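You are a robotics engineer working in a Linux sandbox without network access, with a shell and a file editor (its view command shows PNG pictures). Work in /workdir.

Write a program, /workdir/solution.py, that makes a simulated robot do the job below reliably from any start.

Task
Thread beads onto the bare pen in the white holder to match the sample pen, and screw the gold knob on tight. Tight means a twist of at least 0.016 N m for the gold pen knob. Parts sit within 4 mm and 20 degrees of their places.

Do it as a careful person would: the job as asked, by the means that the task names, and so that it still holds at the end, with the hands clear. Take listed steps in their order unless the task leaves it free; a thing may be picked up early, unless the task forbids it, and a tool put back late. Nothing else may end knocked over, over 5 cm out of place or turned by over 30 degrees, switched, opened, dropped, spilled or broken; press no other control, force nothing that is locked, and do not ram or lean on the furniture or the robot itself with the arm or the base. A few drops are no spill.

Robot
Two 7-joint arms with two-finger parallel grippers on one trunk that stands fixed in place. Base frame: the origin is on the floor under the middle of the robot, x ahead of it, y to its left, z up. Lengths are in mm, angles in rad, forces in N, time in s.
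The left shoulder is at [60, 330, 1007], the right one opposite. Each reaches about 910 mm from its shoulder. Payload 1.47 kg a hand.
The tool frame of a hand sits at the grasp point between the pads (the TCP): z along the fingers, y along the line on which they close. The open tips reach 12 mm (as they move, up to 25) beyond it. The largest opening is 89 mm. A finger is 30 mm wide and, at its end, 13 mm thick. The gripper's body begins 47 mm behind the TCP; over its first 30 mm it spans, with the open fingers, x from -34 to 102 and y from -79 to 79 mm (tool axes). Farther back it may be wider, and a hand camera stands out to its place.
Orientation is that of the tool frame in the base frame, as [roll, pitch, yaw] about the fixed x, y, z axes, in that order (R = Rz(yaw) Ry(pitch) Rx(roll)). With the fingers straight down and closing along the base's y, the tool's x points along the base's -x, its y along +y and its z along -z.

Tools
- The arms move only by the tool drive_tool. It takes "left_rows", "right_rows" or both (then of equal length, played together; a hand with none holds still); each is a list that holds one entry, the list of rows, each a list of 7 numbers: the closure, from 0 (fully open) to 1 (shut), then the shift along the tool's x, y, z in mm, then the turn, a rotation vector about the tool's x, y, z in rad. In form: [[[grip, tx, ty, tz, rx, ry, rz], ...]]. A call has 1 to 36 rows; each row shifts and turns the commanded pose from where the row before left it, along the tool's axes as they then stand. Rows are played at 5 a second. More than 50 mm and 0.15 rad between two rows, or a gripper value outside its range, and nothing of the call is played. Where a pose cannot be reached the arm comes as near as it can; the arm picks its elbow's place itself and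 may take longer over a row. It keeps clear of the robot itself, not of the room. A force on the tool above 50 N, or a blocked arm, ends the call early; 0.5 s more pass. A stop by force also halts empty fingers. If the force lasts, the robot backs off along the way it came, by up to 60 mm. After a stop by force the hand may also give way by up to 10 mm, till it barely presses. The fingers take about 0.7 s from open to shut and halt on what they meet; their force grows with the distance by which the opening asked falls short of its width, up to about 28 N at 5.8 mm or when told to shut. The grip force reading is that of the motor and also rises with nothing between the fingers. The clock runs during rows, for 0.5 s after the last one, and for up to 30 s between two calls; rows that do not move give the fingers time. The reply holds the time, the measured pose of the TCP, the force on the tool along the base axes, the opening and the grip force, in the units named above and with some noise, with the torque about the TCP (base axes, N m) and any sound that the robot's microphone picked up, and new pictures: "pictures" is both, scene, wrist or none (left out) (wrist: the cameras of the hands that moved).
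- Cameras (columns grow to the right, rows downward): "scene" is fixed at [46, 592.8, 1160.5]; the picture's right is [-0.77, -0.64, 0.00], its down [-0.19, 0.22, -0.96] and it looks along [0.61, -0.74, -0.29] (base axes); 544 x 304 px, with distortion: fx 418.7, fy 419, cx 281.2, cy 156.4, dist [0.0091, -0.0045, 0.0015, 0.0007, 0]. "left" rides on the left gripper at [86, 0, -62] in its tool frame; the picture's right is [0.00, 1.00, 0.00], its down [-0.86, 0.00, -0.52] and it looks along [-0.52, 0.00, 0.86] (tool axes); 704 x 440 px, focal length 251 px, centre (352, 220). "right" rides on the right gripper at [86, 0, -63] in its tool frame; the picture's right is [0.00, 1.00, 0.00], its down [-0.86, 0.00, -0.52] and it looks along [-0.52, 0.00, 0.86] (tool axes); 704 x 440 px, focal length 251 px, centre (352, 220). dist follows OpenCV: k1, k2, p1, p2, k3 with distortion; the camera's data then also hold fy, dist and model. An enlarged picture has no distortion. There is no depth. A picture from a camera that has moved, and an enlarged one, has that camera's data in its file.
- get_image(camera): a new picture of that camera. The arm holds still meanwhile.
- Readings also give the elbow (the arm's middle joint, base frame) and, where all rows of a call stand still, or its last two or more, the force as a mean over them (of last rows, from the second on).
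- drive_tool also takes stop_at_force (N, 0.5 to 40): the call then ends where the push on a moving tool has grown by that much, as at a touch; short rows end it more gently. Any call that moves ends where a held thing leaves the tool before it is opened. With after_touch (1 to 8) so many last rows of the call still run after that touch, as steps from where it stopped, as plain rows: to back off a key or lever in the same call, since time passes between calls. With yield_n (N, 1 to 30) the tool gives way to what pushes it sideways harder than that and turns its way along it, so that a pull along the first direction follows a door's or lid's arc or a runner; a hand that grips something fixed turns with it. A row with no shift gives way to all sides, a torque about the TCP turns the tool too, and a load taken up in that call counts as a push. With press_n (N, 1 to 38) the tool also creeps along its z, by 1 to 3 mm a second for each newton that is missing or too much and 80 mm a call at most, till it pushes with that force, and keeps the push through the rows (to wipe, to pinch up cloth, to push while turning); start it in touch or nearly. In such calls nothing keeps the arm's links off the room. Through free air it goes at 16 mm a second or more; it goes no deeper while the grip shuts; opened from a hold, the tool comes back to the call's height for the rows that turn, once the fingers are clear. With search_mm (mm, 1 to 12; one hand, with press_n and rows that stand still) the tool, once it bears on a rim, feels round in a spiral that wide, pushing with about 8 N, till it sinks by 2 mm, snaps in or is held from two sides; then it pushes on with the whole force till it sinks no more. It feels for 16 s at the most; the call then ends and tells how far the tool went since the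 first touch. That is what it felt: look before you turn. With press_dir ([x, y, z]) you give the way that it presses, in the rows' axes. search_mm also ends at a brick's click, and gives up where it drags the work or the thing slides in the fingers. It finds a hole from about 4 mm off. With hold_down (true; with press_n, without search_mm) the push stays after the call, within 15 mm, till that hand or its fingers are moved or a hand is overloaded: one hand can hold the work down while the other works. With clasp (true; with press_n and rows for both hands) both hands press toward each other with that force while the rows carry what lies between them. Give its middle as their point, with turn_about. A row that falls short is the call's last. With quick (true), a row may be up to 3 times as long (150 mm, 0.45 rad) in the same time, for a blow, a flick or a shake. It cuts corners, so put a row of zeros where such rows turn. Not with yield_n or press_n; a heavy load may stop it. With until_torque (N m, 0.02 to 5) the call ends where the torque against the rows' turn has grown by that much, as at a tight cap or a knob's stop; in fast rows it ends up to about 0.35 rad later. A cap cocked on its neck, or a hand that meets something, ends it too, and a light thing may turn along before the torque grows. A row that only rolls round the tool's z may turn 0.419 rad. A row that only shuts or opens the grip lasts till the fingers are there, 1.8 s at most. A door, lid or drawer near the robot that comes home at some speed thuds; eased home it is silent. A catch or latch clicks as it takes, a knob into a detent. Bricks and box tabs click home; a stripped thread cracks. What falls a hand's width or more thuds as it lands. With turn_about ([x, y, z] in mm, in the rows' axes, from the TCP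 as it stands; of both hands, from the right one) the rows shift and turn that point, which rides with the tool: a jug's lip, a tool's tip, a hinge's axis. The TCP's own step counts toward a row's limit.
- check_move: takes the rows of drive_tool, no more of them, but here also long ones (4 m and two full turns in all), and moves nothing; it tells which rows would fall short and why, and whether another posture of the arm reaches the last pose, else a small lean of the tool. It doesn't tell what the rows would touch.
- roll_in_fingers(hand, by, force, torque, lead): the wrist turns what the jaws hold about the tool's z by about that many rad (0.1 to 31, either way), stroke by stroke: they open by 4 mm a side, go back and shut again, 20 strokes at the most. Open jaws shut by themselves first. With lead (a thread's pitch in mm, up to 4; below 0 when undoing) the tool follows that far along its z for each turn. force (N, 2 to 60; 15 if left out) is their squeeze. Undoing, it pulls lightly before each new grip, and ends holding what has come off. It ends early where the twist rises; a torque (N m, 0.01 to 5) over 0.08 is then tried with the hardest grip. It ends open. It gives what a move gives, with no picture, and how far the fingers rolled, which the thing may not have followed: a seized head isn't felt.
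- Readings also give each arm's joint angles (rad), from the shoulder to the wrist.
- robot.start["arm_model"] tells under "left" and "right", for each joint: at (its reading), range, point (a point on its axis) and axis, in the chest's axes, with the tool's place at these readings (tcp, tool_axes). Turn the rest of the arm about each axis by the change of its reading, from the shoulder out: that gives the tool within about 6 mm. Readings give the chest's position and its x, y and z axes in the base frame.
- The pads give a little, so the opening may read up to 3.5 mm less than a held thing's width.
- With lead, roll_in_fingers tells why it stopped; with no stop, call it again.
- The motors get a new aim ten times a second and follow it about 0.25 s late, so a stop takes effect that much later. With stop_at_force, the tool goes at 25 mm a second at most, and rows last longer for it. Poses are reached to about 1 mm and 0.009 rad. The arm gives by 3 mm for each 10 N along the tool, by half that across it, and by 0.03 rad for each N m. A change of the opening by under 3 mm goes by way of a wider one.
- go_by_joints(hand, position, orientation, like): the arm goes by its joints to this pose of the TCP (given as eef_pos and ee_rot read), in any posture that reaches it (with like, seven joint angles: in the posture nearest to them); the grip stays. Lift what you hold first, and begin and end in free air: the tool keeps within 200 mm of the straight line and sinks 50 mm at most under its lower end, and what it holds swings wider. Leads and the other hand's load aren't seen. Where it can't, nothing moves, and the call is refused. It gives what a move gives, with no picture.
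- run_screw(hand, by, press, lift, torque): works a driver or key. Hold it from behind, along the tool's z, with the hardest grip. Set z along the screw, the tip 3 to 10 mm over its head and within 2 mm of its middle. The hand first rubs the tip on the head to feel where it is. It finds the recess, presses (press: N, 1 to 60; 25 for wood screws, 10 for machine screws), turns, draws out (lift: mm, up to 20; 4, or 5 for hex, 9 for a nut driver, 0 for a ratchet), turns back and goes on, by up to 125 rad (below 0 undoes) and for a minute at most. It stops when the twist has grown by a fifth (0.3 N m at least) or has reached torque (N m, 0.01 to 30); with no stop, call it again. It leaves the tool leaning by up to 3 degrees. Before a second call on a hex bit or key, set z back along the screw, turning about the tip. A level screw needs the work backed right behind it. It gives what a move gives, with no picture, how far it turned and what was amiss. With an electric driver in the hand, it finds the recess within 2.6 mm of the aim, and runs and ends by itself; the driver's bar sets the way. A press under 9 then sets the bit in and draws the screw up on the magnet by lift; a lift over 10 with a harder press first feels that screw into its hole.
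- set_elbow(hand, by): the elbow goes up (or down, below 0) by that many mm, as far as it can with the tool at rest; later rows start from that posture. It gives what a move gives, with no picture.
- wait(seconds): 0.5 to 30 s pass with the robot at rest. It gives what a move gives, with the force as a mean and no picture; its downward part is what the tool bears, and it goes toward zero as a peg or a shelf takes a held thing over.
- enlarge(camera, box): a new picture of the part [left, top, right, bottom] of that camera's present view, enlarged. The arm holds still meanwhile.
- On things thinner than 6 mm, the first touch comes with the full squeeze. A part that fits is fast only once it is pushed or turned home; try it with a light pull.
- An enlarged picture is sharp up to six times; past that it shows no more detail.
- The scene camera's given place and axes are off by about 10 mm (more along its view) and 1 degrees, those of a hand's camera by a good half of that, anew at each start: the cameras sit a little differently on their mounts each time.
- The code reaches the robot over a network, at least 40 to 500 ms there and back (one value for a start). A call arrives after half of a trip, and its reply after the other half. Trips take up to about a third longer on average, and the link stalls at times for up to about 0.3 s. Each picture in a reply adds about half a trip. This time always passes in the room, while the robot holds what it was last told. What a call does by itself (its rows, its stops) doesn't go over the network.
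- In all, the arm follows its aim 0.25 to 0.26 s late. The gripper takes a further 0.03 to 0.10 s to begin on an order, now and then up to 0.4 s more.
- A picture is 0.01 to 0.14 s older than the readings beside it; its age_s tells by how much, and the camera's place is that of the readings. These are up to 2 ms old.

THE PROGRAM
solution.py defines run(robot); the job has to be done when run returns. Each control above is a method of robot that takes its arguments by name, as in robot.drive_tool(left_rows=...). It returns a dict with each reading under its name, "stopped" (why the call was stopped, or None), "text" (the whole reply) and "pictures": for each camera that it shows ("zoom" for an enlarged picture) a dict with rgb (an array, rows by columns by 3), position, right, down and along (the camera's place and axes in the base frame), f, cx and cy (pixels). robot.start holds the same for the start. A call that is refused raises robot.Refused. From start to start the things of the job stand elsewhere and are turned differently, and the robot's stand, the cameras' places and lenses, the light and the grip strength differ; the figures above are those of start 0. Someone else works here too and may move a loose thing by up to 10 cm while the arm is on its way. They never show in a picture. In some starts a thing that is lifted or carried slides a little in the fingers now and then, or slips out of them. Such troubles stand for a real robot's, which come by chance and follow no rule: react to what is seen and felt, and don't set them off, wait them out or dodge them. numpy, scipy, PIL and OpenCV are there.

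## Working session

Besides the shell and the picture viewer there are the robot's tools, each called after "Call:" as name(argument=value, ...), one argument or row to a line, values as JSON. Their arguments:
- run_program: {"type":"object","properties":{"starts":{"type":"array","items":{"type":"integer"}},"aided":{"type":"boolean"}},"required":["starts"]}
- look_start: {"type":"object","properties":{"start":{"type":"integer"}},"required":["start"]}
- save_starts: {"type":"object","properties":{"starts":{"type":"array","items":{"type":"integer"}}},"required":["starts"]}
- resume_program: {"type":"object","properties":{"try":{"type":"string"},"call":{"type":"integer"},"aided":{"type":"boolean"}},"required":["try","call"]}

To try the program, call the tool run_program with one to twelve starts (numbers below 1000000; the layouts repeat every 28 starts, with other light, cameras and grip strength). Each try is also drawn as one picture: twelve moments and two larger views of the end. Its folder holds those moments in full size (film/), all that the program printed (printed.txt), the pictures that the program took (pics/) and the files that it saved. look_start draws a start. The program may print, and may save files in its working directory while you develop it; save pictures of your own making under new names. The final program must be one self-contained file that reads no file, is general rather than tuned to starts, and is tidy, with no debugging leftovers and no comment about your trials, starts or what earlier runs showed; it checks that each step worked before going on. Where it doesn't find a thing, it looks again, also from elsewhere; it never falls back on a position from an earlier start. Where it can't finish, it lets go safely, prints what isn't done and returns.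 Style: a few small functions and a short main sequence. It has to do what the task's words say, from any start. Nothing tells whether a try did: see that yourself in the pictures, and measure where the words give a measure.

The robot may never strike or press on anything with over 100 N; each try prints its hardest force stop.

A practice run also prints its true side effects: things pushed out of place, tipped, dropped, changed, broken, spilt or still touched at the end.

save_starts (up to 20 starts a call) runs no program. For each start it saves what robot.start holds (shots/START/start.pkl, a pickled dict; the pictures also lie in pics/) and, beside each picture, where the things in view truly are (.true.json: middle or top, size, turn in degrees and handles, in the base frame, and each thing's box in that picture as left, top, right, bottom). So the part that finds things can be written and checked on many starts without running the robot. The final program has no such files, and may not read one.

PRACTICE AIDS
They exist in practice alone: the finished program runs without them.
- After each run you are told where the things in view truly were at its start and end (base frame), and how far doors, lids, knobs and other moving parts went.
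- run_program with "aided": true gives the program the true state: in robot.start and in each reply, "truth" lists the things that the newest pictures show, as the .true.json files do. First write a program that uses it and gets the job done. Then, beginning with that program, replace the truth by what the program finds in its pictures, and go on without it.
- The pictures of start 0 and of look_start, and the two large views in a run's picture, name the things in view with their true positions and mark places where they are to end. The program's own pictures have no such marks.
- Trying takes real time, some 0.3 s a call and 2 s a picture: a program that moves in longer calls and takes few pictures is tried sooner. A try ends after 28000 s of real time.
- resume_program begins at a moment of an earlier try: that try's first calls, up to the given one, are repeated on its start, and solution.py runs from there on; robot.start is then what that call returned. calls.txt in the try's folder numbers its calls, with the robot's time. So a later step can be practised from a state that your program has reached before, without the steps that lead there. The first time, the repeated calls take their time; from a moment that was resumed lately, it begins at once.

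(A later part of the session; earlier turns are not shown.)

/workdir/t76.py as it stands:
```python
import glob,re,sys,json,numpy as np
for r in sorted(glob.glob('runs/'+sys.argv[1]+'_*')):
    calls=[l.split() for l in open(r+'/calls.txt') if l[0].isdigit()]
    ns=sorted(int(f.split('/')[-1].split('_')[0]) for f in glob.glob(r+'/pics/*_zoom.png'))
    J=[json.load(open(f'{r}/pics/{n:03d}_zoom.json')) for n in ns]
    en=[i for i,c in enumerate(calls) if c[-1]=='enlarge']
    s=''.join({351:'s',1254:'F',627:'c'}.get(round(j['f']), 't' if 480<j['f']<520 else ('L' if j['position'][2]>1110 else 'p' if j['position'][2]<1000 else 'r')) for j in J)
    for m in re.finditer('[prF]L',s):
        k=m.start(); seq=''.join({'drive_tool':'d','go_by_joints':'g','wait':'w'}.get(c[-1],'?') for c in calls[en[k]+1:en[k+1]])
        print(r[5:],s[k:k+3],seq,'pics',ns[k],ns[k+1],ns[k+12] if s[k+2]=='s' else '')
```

```bash
cd /workdir && sed -n 900,1317p solution.py
```

```text
def grasp_costs(desk, kind, part, failed=(), stay=None, detour=DETOUR):
    """Hand poses on a part and, for each arm, how ill they suit both taking and threading it. Gives costs, p, R.

    Grasps like the failed ones are shunned, and those near the present pose of the arm `stay` are liked."""
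    p, R, tilt, hold, corners = grasps(kind, part, desk.board)
    costs = 2 * np.maximum(6 - hold, 0) ** 1.3 + abs(tilt - 10) / 15 + 5 * abs(R[:, 2, 1]) + 7 * corners
    costs = np.where(hold > np.where(corners | (kind.grips == 36), 2.5, 0.5), costs, np.inf)
    costs += 6 * desk.hidden(part.p, p + R @ EYE + PEEK * UP) + abs(((part.p - p) * R[..., 0]).sum(1)) / 8
    costs += sum(4 * (R[..., 1] @ grasp.R[:, 1]) ** 10 + 6 * (length(p - grasp.p) < 2.5) for grasp in failed)
    held, hole = np.einsum("ni,nij->nj", part.p - p, R), part.axis @ R
    fits = pad_room(desk, kind, held, hole * -np.sign(hole[:, 2:])) > 2
    totals = []
    for arm in desk.arms:
        at_rod = np.array([min(rod_efforts(desk, arm, kind, in_hand(angle)).min(), detour) for angle in TILTS])
        total = costs + np.where(fits, at_rod[np.searchsorted(TILTS, tilt)], detour)
        if stay:
            total += 4 * (angle_between(R, stay.pose.R) if arm is stay else 2)
        usable = np.isfinite(total)
        total[usable] += np.minimum(*[arm.effort(p[usable], R[usable], desk.obstacles(but=kind), kind.width + play)
                                      + PLAY - play for play in (PLAY, SNUG)])
        totals.append(total)
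    return totals, p, R


def plan_grasp(desk, kind, part, failed, stay=None):
    return cheapest(desk.arms, *grasp_costs(desk, kind, part, failed, stay))


def crowding(desk, kind, places, axes=UP):
    """How poor these places are for a part: near things or the board's edge, or far or facing away from the arm."""
    balls = desk.obstacles(but=kind)
    gaps = length(places[:, None, :2] - balls[:, :2]) - balls[:, 3]
    from_edge = abs((abs((places - desk.board.p) @ desk.board.R)[:, :2] - BOARD_HALF).max(1))
    home = min((arm.shoulder for arm in desk.arms), key=lambda point: length(point - desk.pen.p)) - places
    far = np.min([length(arm.shoulder - places) for arm in desk.arms], 0)
    return (15 * np.exp(-gaps / np.where(balls[:, 2] > BOARD + 15, 50, 20)).max(1) + 10 * np.exp(-from_edge / 15)
            + length(home) / 40 + np.maximum(far - 720, 0) / 5 - 8 * (axes * unit(home)).sum(-1))


def plan_set_down(desk, arm, kind, held):
    """The hand pose that sets a held part down on the board, lying as it did, where it can well be taken anew."""
    part = arm.taken_at @ held
    x, y, turn = grid(range(-70, 71, 20), range(-140, 141, 20), np.radians(range(-150, 181, 30))).T
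    places = desk.board.p + np.c_[x, y, 0 * x + part.p[2] - underside(kind, part)] @ desk.board.R.T
    R = rot(turn[:, None] * UP) @ arm.taken_at.R
    p = places - R @ held.p
    costs = arm.effort(p, R, desk.obstacles(but=kind), kind.width + PLAY) + crowding(desk, kind, places, R @ held.axis)
    some = np.argsort(costs)[:80:4]
    anew = [np.min(grasp_costs(desk, kind, Pose(p[i], R[i]) @ held, detour=99)[0], initial=199) for i in some]
    return cheapest([arm], [costs[some] + anew], p[some], R[some])


def plan_drag(desk, kind, part):
    """How to draw a part into the open with one finger of the open hand, set beside it or pressed on its top.

    Gives the arm, its first pose, the way and how far (mm) to press down, or None."""
    points = part.p + kind.shape.points @ part.R.T
    ground, top = points[:, 2].min(), points[points[:, 2] > points[:, 2].max() - 1].mean(0)
    heading, tilt, side, turn = grid(range(0, 360, 5), range(0, 56, 5), [-1, 1], range(-45, 360, 45)).T
    R, beside = lean(heading, tilt), turn < 0
    inward = side[:, None] * R[..., 1]
    way = (rot(np.radians(np.maximum(turn, 0))[:, None] * UP) @ inward[..., None])[..., 0]
    flank = np.r_[part.p[:2], ground + 1] - 4 * np.cross(R[..., 1], UP) - (kind.shape.radius + 3) * inward
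    p = np.where(beside[:, None], flank, top - 3 * UP + 3 * inward) + OPEN / 2 * inward - R @ [-15, 0, 12]
    tips = p[:, None] + box_points(hand_boxes(OPEN)[:1], 5) @ R.transpose(0, 2, 1)
    swept = np.hstack([tips, tips + DRAG * way[:, None]])
    low = np.where(swept[..., 2] < BOARD + 0.5, off_board(desk.board, swept), np.inf).min(1) < 2
    climbs = (ground < BOARD - 1) & (off_board(desk.board, part.p + (DRAG + 10) * way) < 5)
    costs = sum(crowding(desk, kind, part.p + k * way) for k in (DRAG / 3, DRAG)) / 2 + 25 * ~beside
    totals = np.tile(np.where(low | climbs, np.inf, costs), (2, 1))
    for (arm, total), k in product(zip(desk.arms, totals), (0, DRAG / 2, DRAG)):
        ok = np.isfinite(total)
        total[ok] += arm.effort(p[ok] + k * way[ok], R[ok], desk.obstacles(but=kind), OPEN) / 2
    plan, i = cheapest(desk.arms, totals, p, R), totals.min(0).argmin()
    return plan and (*plan, way[i], 0 if beside[i] else 1.5)


def plan_strokes(desk, knob):
    """The arm, its first pose on the knob and the angle (rad) through which it can turn the knob at a time."""
    options = []
    for arm, tilt in product(desk.arms, range(0, 61, 5)):
        p, R = round_rod(knob, in_hand(tilt), 0)
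        effort = arm.effort(p, R, pen_balls(desk.sample), WIDE)
        for first, steps in product(range(36), range(2, 25)):
            cost = effort[first - np.arange(steps + 1)].max() + 150 / steps + tilt / 6
            options.append((cost, arm, Pose(p[first], R[first]), np.radians(10 * steps)))
    cost, *plan = min(options, key=lambda option: option[0])
    if not np.isfinite(cost):
        raise GiveUp("no hand can turn the knob")
    return plan


# ---------------------------------------------------------------- the job

GAP = 8                             # between a held part and the rod's tip before threading
NUDGES = [0, -1.4, 1.4, 2.8, -2.8]  # where the hole is tried, along the camera's heading
PITCH, THREAD = 0.7, 4.2            # pitch and length of the knob's thread
TIGHT, GENTLE = 0.05, 0.03          # the torque (N m) that the knob is brought to, and the step (rad) near the end
PRESS = 3                           # how much deeper the hand aims while it turns the knob, to keep the holder down


def read_beads(desk, which):
    """The beads of the desk's "pen" or "sample" from the bottom up; they have to fill the rod."""
    for _ in range(2):
        pen = getattr(desk, which)
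        for view in islice(desk.views_of(pen.at(110), 45, 50, 2.5), 4):
            order = beads_on(pen, view, TIP_Z - 12)
            if len(set(order)) == len(order) and 3 < TIP_Z - stack_top(order) < 12:
                return order
        desk.survey(pens=True)
    raise GiveUp(f"no full row of beads was seen on the {which}")


def find(desk, kind):
    """A close view of a loose part and its pose in that view."""
    for count, strictness, wider in ((3, 1, 0), (7, 1, 0), (8, 1, 250), (10, 0.87, 0), (10, 0.87, 280), (12, 0.75, 0)):
        if count > 3:
            desk.survey([kind], wider=wider)
        for place in desk.spots[kind][:count]:
            for view in islice(desk.views_of(place, 25, 35, 6), 1):
                if pose := locate(kind, view, place, strictness):
                    desk.spots[kind] = pose.p[None]
                    return view, pose
    raise GiveUp(f"the {kind.name} was not found")


def approach(desk, kind, failed):
    """Bring a hand over a part and look again. Gives the arm, the grasp and the part's pose, or None."""
    sightings = [find(desk, kind)]
    part = at_rest(kind, sightings, desk.board)
    plan = plan_grasp(desk, kind, part, failed)
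    for _ in range(3):
        if not plan:
            return drag(desk, kind, part)
        arm, grasp = plan
        failed.append(grasp)
        arm.opening = kind.width + 30
        if not arm.travel(grasp.shifted(PEEK * UP)):
            return None
        view = arm.zoom(part.p)
        if not (pose := locate(kind, view, part.p, 0.7)):
            return None
        sightings.append((view, pose))
        part = at_rest(kind, sightings, desk.board)
        plan = plan_grasp(desk, kind, part, failed[:-1], stay=arm)
        if plan and plan[0] is arm and angle_between(plan[1].R, grasp.R) < 0.3:
            return *plan, part
    return None


def drag(desk, kind, part):
    """Draw a part that no hand can grip out of its corner with one finger."""
    if not (plan := plan_drag(desk, kind, part)):
        return desk.survey([kind], pens=True)
    arm, start, way, press = plan
    arm.opening = OPEN
    if arm.travel(start.shifted(PEEK * UP)) and arm.land(start, 2.5 + 2 * press):
        arm.feel(arm.aim.shifted(-press * UP), way, range(0, DRAG, 3), force=4 + 2 * press)
        desk.spots[kind] = (part.p + max((arm.pose.p - start.p) @ way - 3, 0) * way)[None]
        arm.move(arm.aim.shifted(3 * UP - 4 * way * (not press)))


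def grip(desk, arm, grasp, kind, part):
    """Come down on a part and grip it. Gives its pose in the hand, or None."""
    roomy = arm.room(grasp.p[None], grasp.R[None], desk.obstacles(but=kind), kind.width + PLAY)[0] > 0.45
    arm.opening = opening = kind.width + (PLAY if roomy else SNUG)
    if not arm.land(grasp):
        return None
    arm.set_width(kind.width - 5)
    if not arm.holds(kind):
        arm.set_width(max(opening, arm.width + SNUG))
        return None
    arm.taken_at = arm.aim
    held = arm.pose.inverse() @ part
    upside_down = kind is not KNOB and held.axis[2] > 0
    return Pose(held.p * [1, 0, 1], held.R @ rot([np.pi * upside_down, 0, 0]))


def set_down(arm, pose):
    """Set what the hand holds down with the hand at this pose, or else by feel where it was taken."""
    if arm.taken_at and arm.width > arm.opening + 1.5:
        if arm.travel(pose.shifted(PEEK * UP)):
            arm.land(pose)
        else:
            arm.move(arm.way_up(arm.aim)[0], arm.way_up(Pose(arm.taken_at.p, arm.aim.R))[0])
            arm.feel(arm.aim, -UP, [arm.aim.p[2] - TABLE])
        arm.set_width(arm.width + PLAY)
    arm.taken_at = None


def pick(desk, kind, failed):
    """Take a part in a way that lets it be threaded. Gives the arm and the part's pose in its hand."""
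    for _ in range(8):
        if not (over := approach(desk, kind, failed)):
            continue
        arm, grasp, part = over
        if not (held := grip(desk, arm, grasp, kind, part)):
            continue
        if np.isfinite(rod_efforts(desk, arm, kind, held).min()):
            return arm, held
        _, spot = plan_set_down(desk, arm, kind, held) or (arm, grasp)
        set_down(arm, spot)
        desk.spots[kind] = (spot @ held).p[None]
        failed.clear()
    raise GiveUp(f"the {kind.name} could not be picked up")


def find_tip(desk, arm, kind, held):
    """Carry a part over the bare pen and set the pen's place by its tip. Gives a hand pose there, or None."""
    for attempt in range(5):
        efforts = rod_efforts(desk, arm, kind, held)
        if not np.isfinite(efforts.min()):
            break
        p, R = round_rod(desk.pen, held, TIP_Z + 25)
        i = np.argmin(efforts + 2 * attempt * rng.random(len(p)))
        over, aside = Pose(arm.lifted(p[i], R[i]), R[i]), R[i, :, 1]
        views = []
        for go, side in ((arm.travel, -50), (arm.move, 50)):
            if not (go(arm.drawn_in(over.shifted(side * aside + 35 * np.cross(aside, UP)))) and arm.holds(kind)):
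                break
            views.append(arm.zoom(desk.pen.at(TIP_Z)))
        if not arm.holds(kind):
            return None
        if len(views) == 2 and (tip := rod_tip(views, desk.pen)) is not None:
            desk.pen = desk.pen.shifted(tip - desk.pen.at(TIP_Z))
            return over
        if len(views) == 2 and attempt % 2:
            desk.survey(pens=True)
    return None


def on_axis(hand, pen, held, height):
    """The pose nearest to that of the hand which has the held part upright on the pen's axis."""
    R = turn_onto(hand.R @ held.axis, pen.axis) @ hand.R
    return Pose(pen.at(height) - R @ held.p, R)


def line_ups(desk, kind):
    """Fetch a part and line it up over the rod, again and again until the caller is content.

    Yields the arm and the hand pose at which the part's lower end is level with the tip."""
    level, failed = TIP_Z + kind.shape.height / 2, []
    for _ in range(6):
        arm, held = pick(desk, kind, failed)
        nudges = list(NUDGES)
        for _ in range(7):
            if not (nudges and (over := find_tip(desk, arm, kind, held))):
                break
            arm.move(over, on_axis(over, desk.pen, held, level + GAP))
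            if not arm.holds(kind):
                break
            guess = arm.pose @ held
            seen = arm.pose.inverse() @ follow(kind, arm.zoom(guess.p, 5), guess)
            if seen.axis @ held.axis < 0.99 or pad_room(desk, kind, seen.p, seen.axis) < -1:
                held = seen     # it has turned or slid in the fingers
                continue
            start = on_axis(arm.aim, desk.pen, seen, level)
            start = start.shifted(nudges.pop(0) * np.cross(start.R[:, 1], desk.pen.axis))
            arm.move(start.shifted(5 * desk.pen.axis))
            if not arm.holds(kind):
                break
            yield arm, start
            if not arm.taken_at:
                break
            arm.move(start.shifted(GAP * desk.pen.axis), step=8)
        set_down(arm, arm.taken_at)
    raise GiveUp(f"the {kind.name} could not be put on the rod")


def release(arm, kind, pen):
    """Let go of a part on the rod and draw the hand up along the pen."""
    arm.set_width(kind.width + PLAY)
    arm.taken_at = None
    arm.move(arm.aim.shifted(45 * pen.axis), step=23)


def carries(desk, kind):
    """Whether the bare pen shows this bead on top of those threaded before."""
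    views = islice(desk.views_of(desk.pen.at(110), 45, 50, 2.5), 4)
    return any(kind in beads_on(desk.pen, view, stack_top(desk.threaded + [kind]))[-2:] for view in views)


def thread_bead(desk, kind):
    """Slide a bead onto the rod by feel, let it go and see that it is there."""
    depth = min(kind.shape.height + 15, TIP_Z - stack_top(desk.threaded) - 4)
    for arm, start in line_ups(desk, kind):
        arm.feel(start, -desk.pen.axis, np.r_[-3:5:1.2, np.linspace(7, depth, 6)], force=3.5)
        if (start.p - arm.pose.p) @ desk.pen.axis > 7 or not arm.holds(kind):
            release(arm, kind, desk.pen)
            if carries(desk, kind):
                break
    desk.threaded.append(kind)
    del desk.spots[kind]


def arc(knob, hand, angle, step, press=0.0):
    """The poses of a hand that turns clockwise about the knob's axis, down its thread and so much deeper."""
    local = knob.inverse() @ hand
    return [knob @ Pose(-(press + PITCH * turn / (2 * np.pi)) * UP, rot(-turn * UP)) @ local
            for turn in np.linspace(0, angle, int(abs(angle) / step) + 2)]


def turn_between(before, after, axis, period=2 * np.pi):
    """How far something has turned clockwise about an axis."""
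    return (rotvec(before.R @ after.R.T) @ axis + 0.4) % period - 0.4


def start_knob(desk):
    """Set the knob on the rod and turn it till a light pull no longer lifts it off."""
    for arm, start in line_ups(desk, KNOB):
        pen, own_load = desk.pen, arm.load()
        arm.feel(start, -pen.axis, np.r_[-3:10:0.7])
        arm.move(*arc(pen, arm.aim, 0.2, 0.05))
        seated = arm.aim
        caught = not arm.feel(seated, pen.axis, np.r_[0.6:6:0.6], force=3) or arm.load() > own_load + 1.5
        if caught and arm.holds(KNOB):
            arm.move(seated.shifted(0.7 * pen.axis))
            return release(arm, KNOB, pen)


def knob_grips(desk):
    """Take hold of the knob for one stroke after the other, each time where the pen is seen to stand.

    Yields the arm, the angle through which it can turn and the step (rad) at which it does so smoothly."""
    for _ in range(4):
        knob = Pose(desk.pen.at(KNOB_Z), desk.pen.R)
        arm, first, sweep = plan_strokes(desk, knob)
        step = 0.3 / (1 + 3.5 * length(first.axis + knob.axis))
        grasp, last = knob.inverse() @ first, arc(knob, first, sweep, step)[-1]
        arm.opening = WIDE
        ready = arm.travel(last.shifted(22 * knob.axis)) and arm.feel(last, knob.axis, (4, 2, 0))
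        while ready:
            views = [arm.zoom(desk.pen.at(110), 2)]
            arm.move(*arc(knob, first, turn_between(first, arm.aim, knob.axis), 2 * step)[::-1], quick=True)
            if not (pen := track(desk.pen, views + [arm.zoom(desk.pen.at(110), 2)])):
                break
            desk.pen, knob = pen, Pose(pen.at(KNOB_Z), turn_onto(knob.axis, pen.axis) @ knob.R)
            first = knob @ grasp
            arm.move(first)
            arm.set_width(KNOB.width - 7)
            if ready := arm.holds(KNOB):
                yield arm, sweep, step
            arm.set_width(WIDE)
            knob = Pose(desk.pen.at(KNOB_Z), knob.R)
            first = knob @ grasp
        desk.survey(pens=True)


def twist(arm, pen, angle, step, torque):
    """Turn the gripped knob clockwise. False if it stopped the hand with this torque."""
    way = arc(pen, arm.aim, angle, step, PRESS)
    return arm.move(*way, way[-1].shifted(PRESS * pen.axis), quick=step > GENTLE, until_torque=torque)


def put_back(arm, pen, angle, step, shift):
    """Lift the pen a little by its tight knob and set it down shifted, and turned anticlockwise by this angle."""
    first = arm.aim
    arm.set_width(WIDE)
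    arm.move(*arc(pen, first, angle, 2 * step), quick=True)
    arm.set_width(KNOB.width - 7)
    arm.feel(arm.aim, pen.axis, [11], force=10)
    arm.move(*arc(pen, first, angle, 0.05, -11)[::-1], first.shifted(11 * pen.axis + shift), step=4)
    arm.feel(first.shifted(shift), pen.axis, np.r_[10:-2:-1])
    twist(arm, pen.shifted(shift), 0.2, GENTLE, TIGHT)


def tighten_knob(desk, stood):
    """Turn the knob down its thread, then gently on until it keeps stopping the hand or taking the holder along.

    Past the thread's end a weak grip may slip instead. The holder is left about as it stood."""
    to_go, askew, stops = 2 * np.pi * THREAD / PITCH - 1.5, 0.0, 0
    before, turned, gentle, free = stood, 0.0, False, True
    for arm, sweep, step in islice(knob_grips(desk), 80):
        pen, hand = desk.pen, arm.aim
        along, shift = turn_between(before, pen, pen.axis, np.pi / 2), (stood.p - pen.p) * (1 - UP)
        to_go, askew = to_go - max(turned - along, 0), askew + along
        stops = stops + 1 if gentle and (not free or along > 0.6 * turned) else stops * (to_go < -1.8)
        if stops >= (2 if turned - along < 0.1 or to_go < -2.2 else 4):
            if askew > 0.3 or length(shift) > 35:
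                put_back(arm, pen, np.clip(askew + 0.1, 0, sweep), step, shift * (length(shift) > 25))
            return release(arm, KNOB, pen)
        if gentle := to_go < 0.2:
            free = twist(arm, pen, min(sweep, 0.3 if stops else 0.7), GENTLE, TIGHT)
        else:
            free = twist(arm, pen, min(sweep, to_go), step, 4 * TIGHT)
        before, turned = pen, turn_between(hand, arm.pose, pen.axis)
    raise GiveUp("the knob did not come tight")


def leave(desk):
    """Set down whatever a hand still holds and draw both hands clear."""
    for arm in desk.arms:
        set_down(arm, arm.taken_at)
        if arm.opening < KNOB.width:
            arm.set_width(KNOB.width + PLAY)
        arm.park()


def run(robot):
    desk = Desk(robot)
    left_to_do = "threading the beads and screwing the knob on"
    try:
        desk.survey(BEADS + [KNOB], pens=True)
        order = read_beads(desk, "sample")
        for kind in order:
            thread_bead(desk, kind)
        left_to_do, stood = "screwing the knob on", desk.pen
        start_knob(desk)
        tighten_knob(desk, stood)
        left_to_do = "matching the sample"
        if read_beads(desk, "pen") != order:
            raise GiveUp("the pen shows other beads")
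    except (GiveUp, robot.Refused) as reason:
        print(f"Not done: {left_to_do} ({reason}). Beads threaded: {len(desk.threaded)}.")
    finally:
        leave(desk)
```

```bash
cd /workdir && for r in 056 057; do python3 t76.py $r | grep -v ' dddgwd '; done; for r in runs/05[678]_*; do cmp -s $r/solution.py solution.py || echo "DIFF $r"; [ -s $r/printed.txt ] && echo "$r: $(cat $r/printed.txt)"; done; ls -d runs/05[678]_* | wc -l
python3 - <<'E'
from PIL import Image, ImageDraw
sets=[('058_start436',(238,247,287)),('058_start439',(241,251,291)),('058_start443',(173,183,223))]
W,H=528,330
M=Image.new('RGB',(3*W,3*H))
for i,(r,ns) in enumerate(sets):
    for k,n in enumerate(ns):
        im=Image.open(f'runs/{r}/pics/{n:03d}_zoom.png').convert('RGB').resize((W,H)); ImageDraw.Draw(im).text((5,5),f'{r} {n}',fill='yellow'); M.paste(im,(k*W,i*H))
M.save('m2.png')
E
```

```text
056_start412 pLs dddddgwd pics 214 224 264
056_start413 pLs ddddgwddgwgwdddddgwd pics 239 262 302
056_start413 pLp dddddgwd pics 309 319 
056_start415 pLp ddddgwddgwd pics 327 340 
056_start415 pLp ddddgwddddddgwd pics 345 363 
056_start416 pLp ddddgwdddddgwd pics 307 323 
056_start417 pLs dddddgwd pics 276 286 327
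056_start418 pLs dgwd pics 206 211 253
056_start421 pLp ddddgwddgwd pics 60 75 
057_start425 pLs dddddgwd pics 288 298 337
057_start429 pLs ddddddgwd pics 104 116 160
057_start429 pLs ddddgwddgwd pics 203 216 256
057_start431 pLs ddddgwddgwd pics 281 294 333
runs/056_start412: Not done: threading the beads and screwing the knob on (the red barrel bead could not be picked up). Beads threaded: 4.
runs/058_start438: Not done: threading the beads and screwing the knob on (the green cube bead was not found). Beads threaded: 3.
36
```

View /workdir/m2.png

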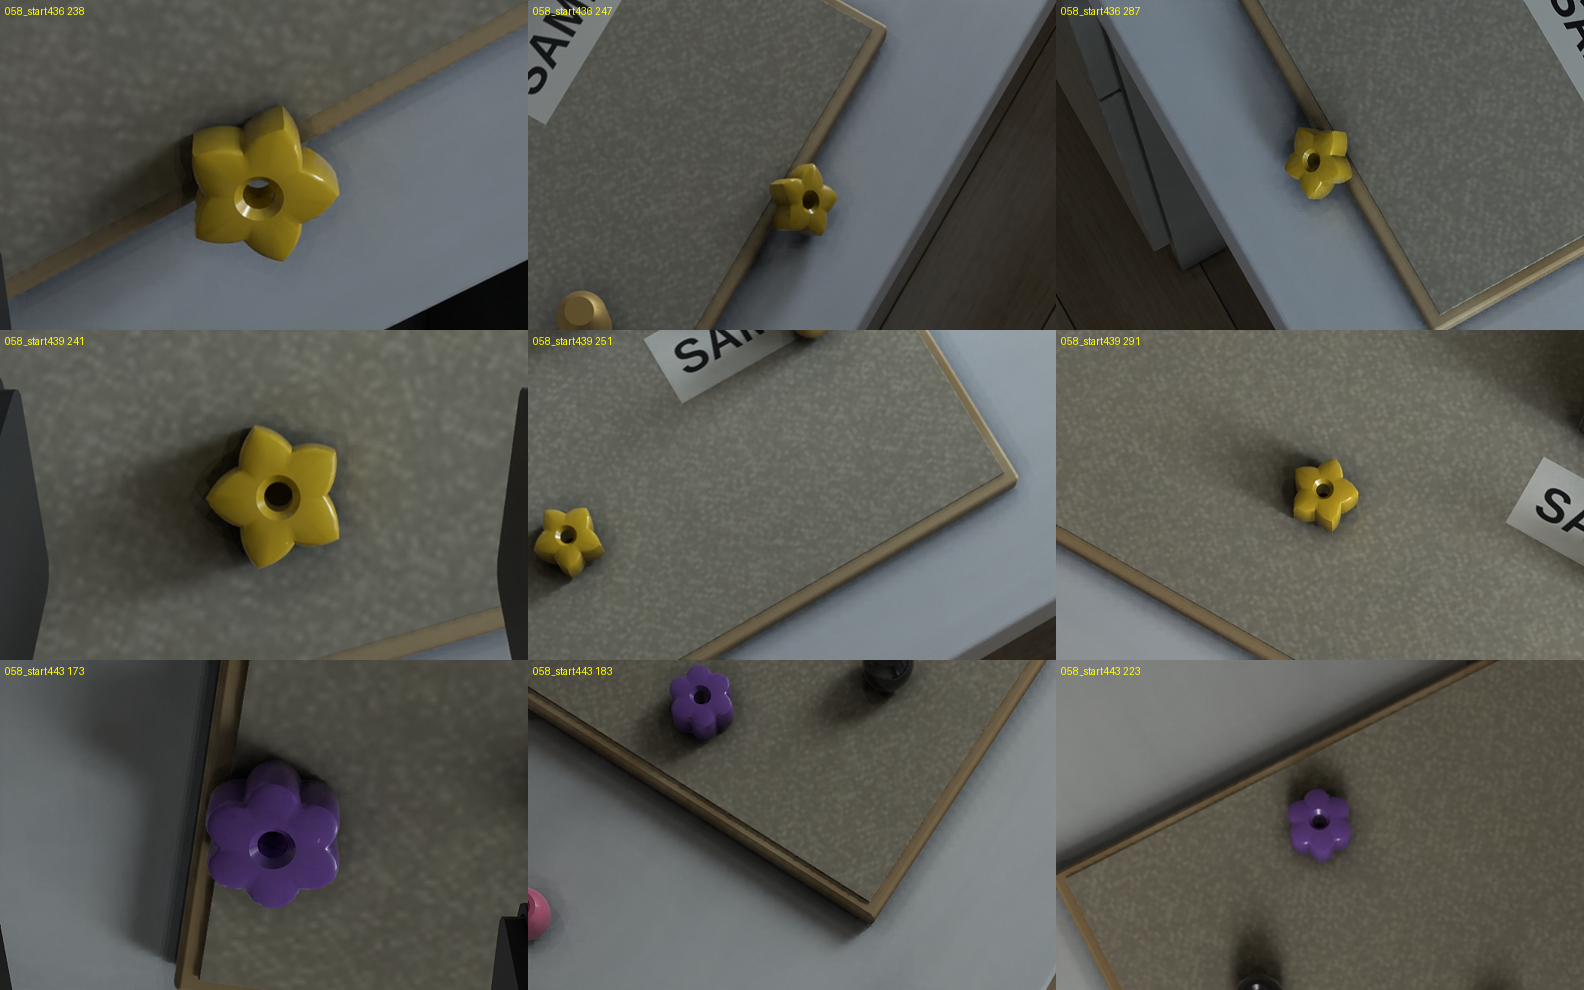

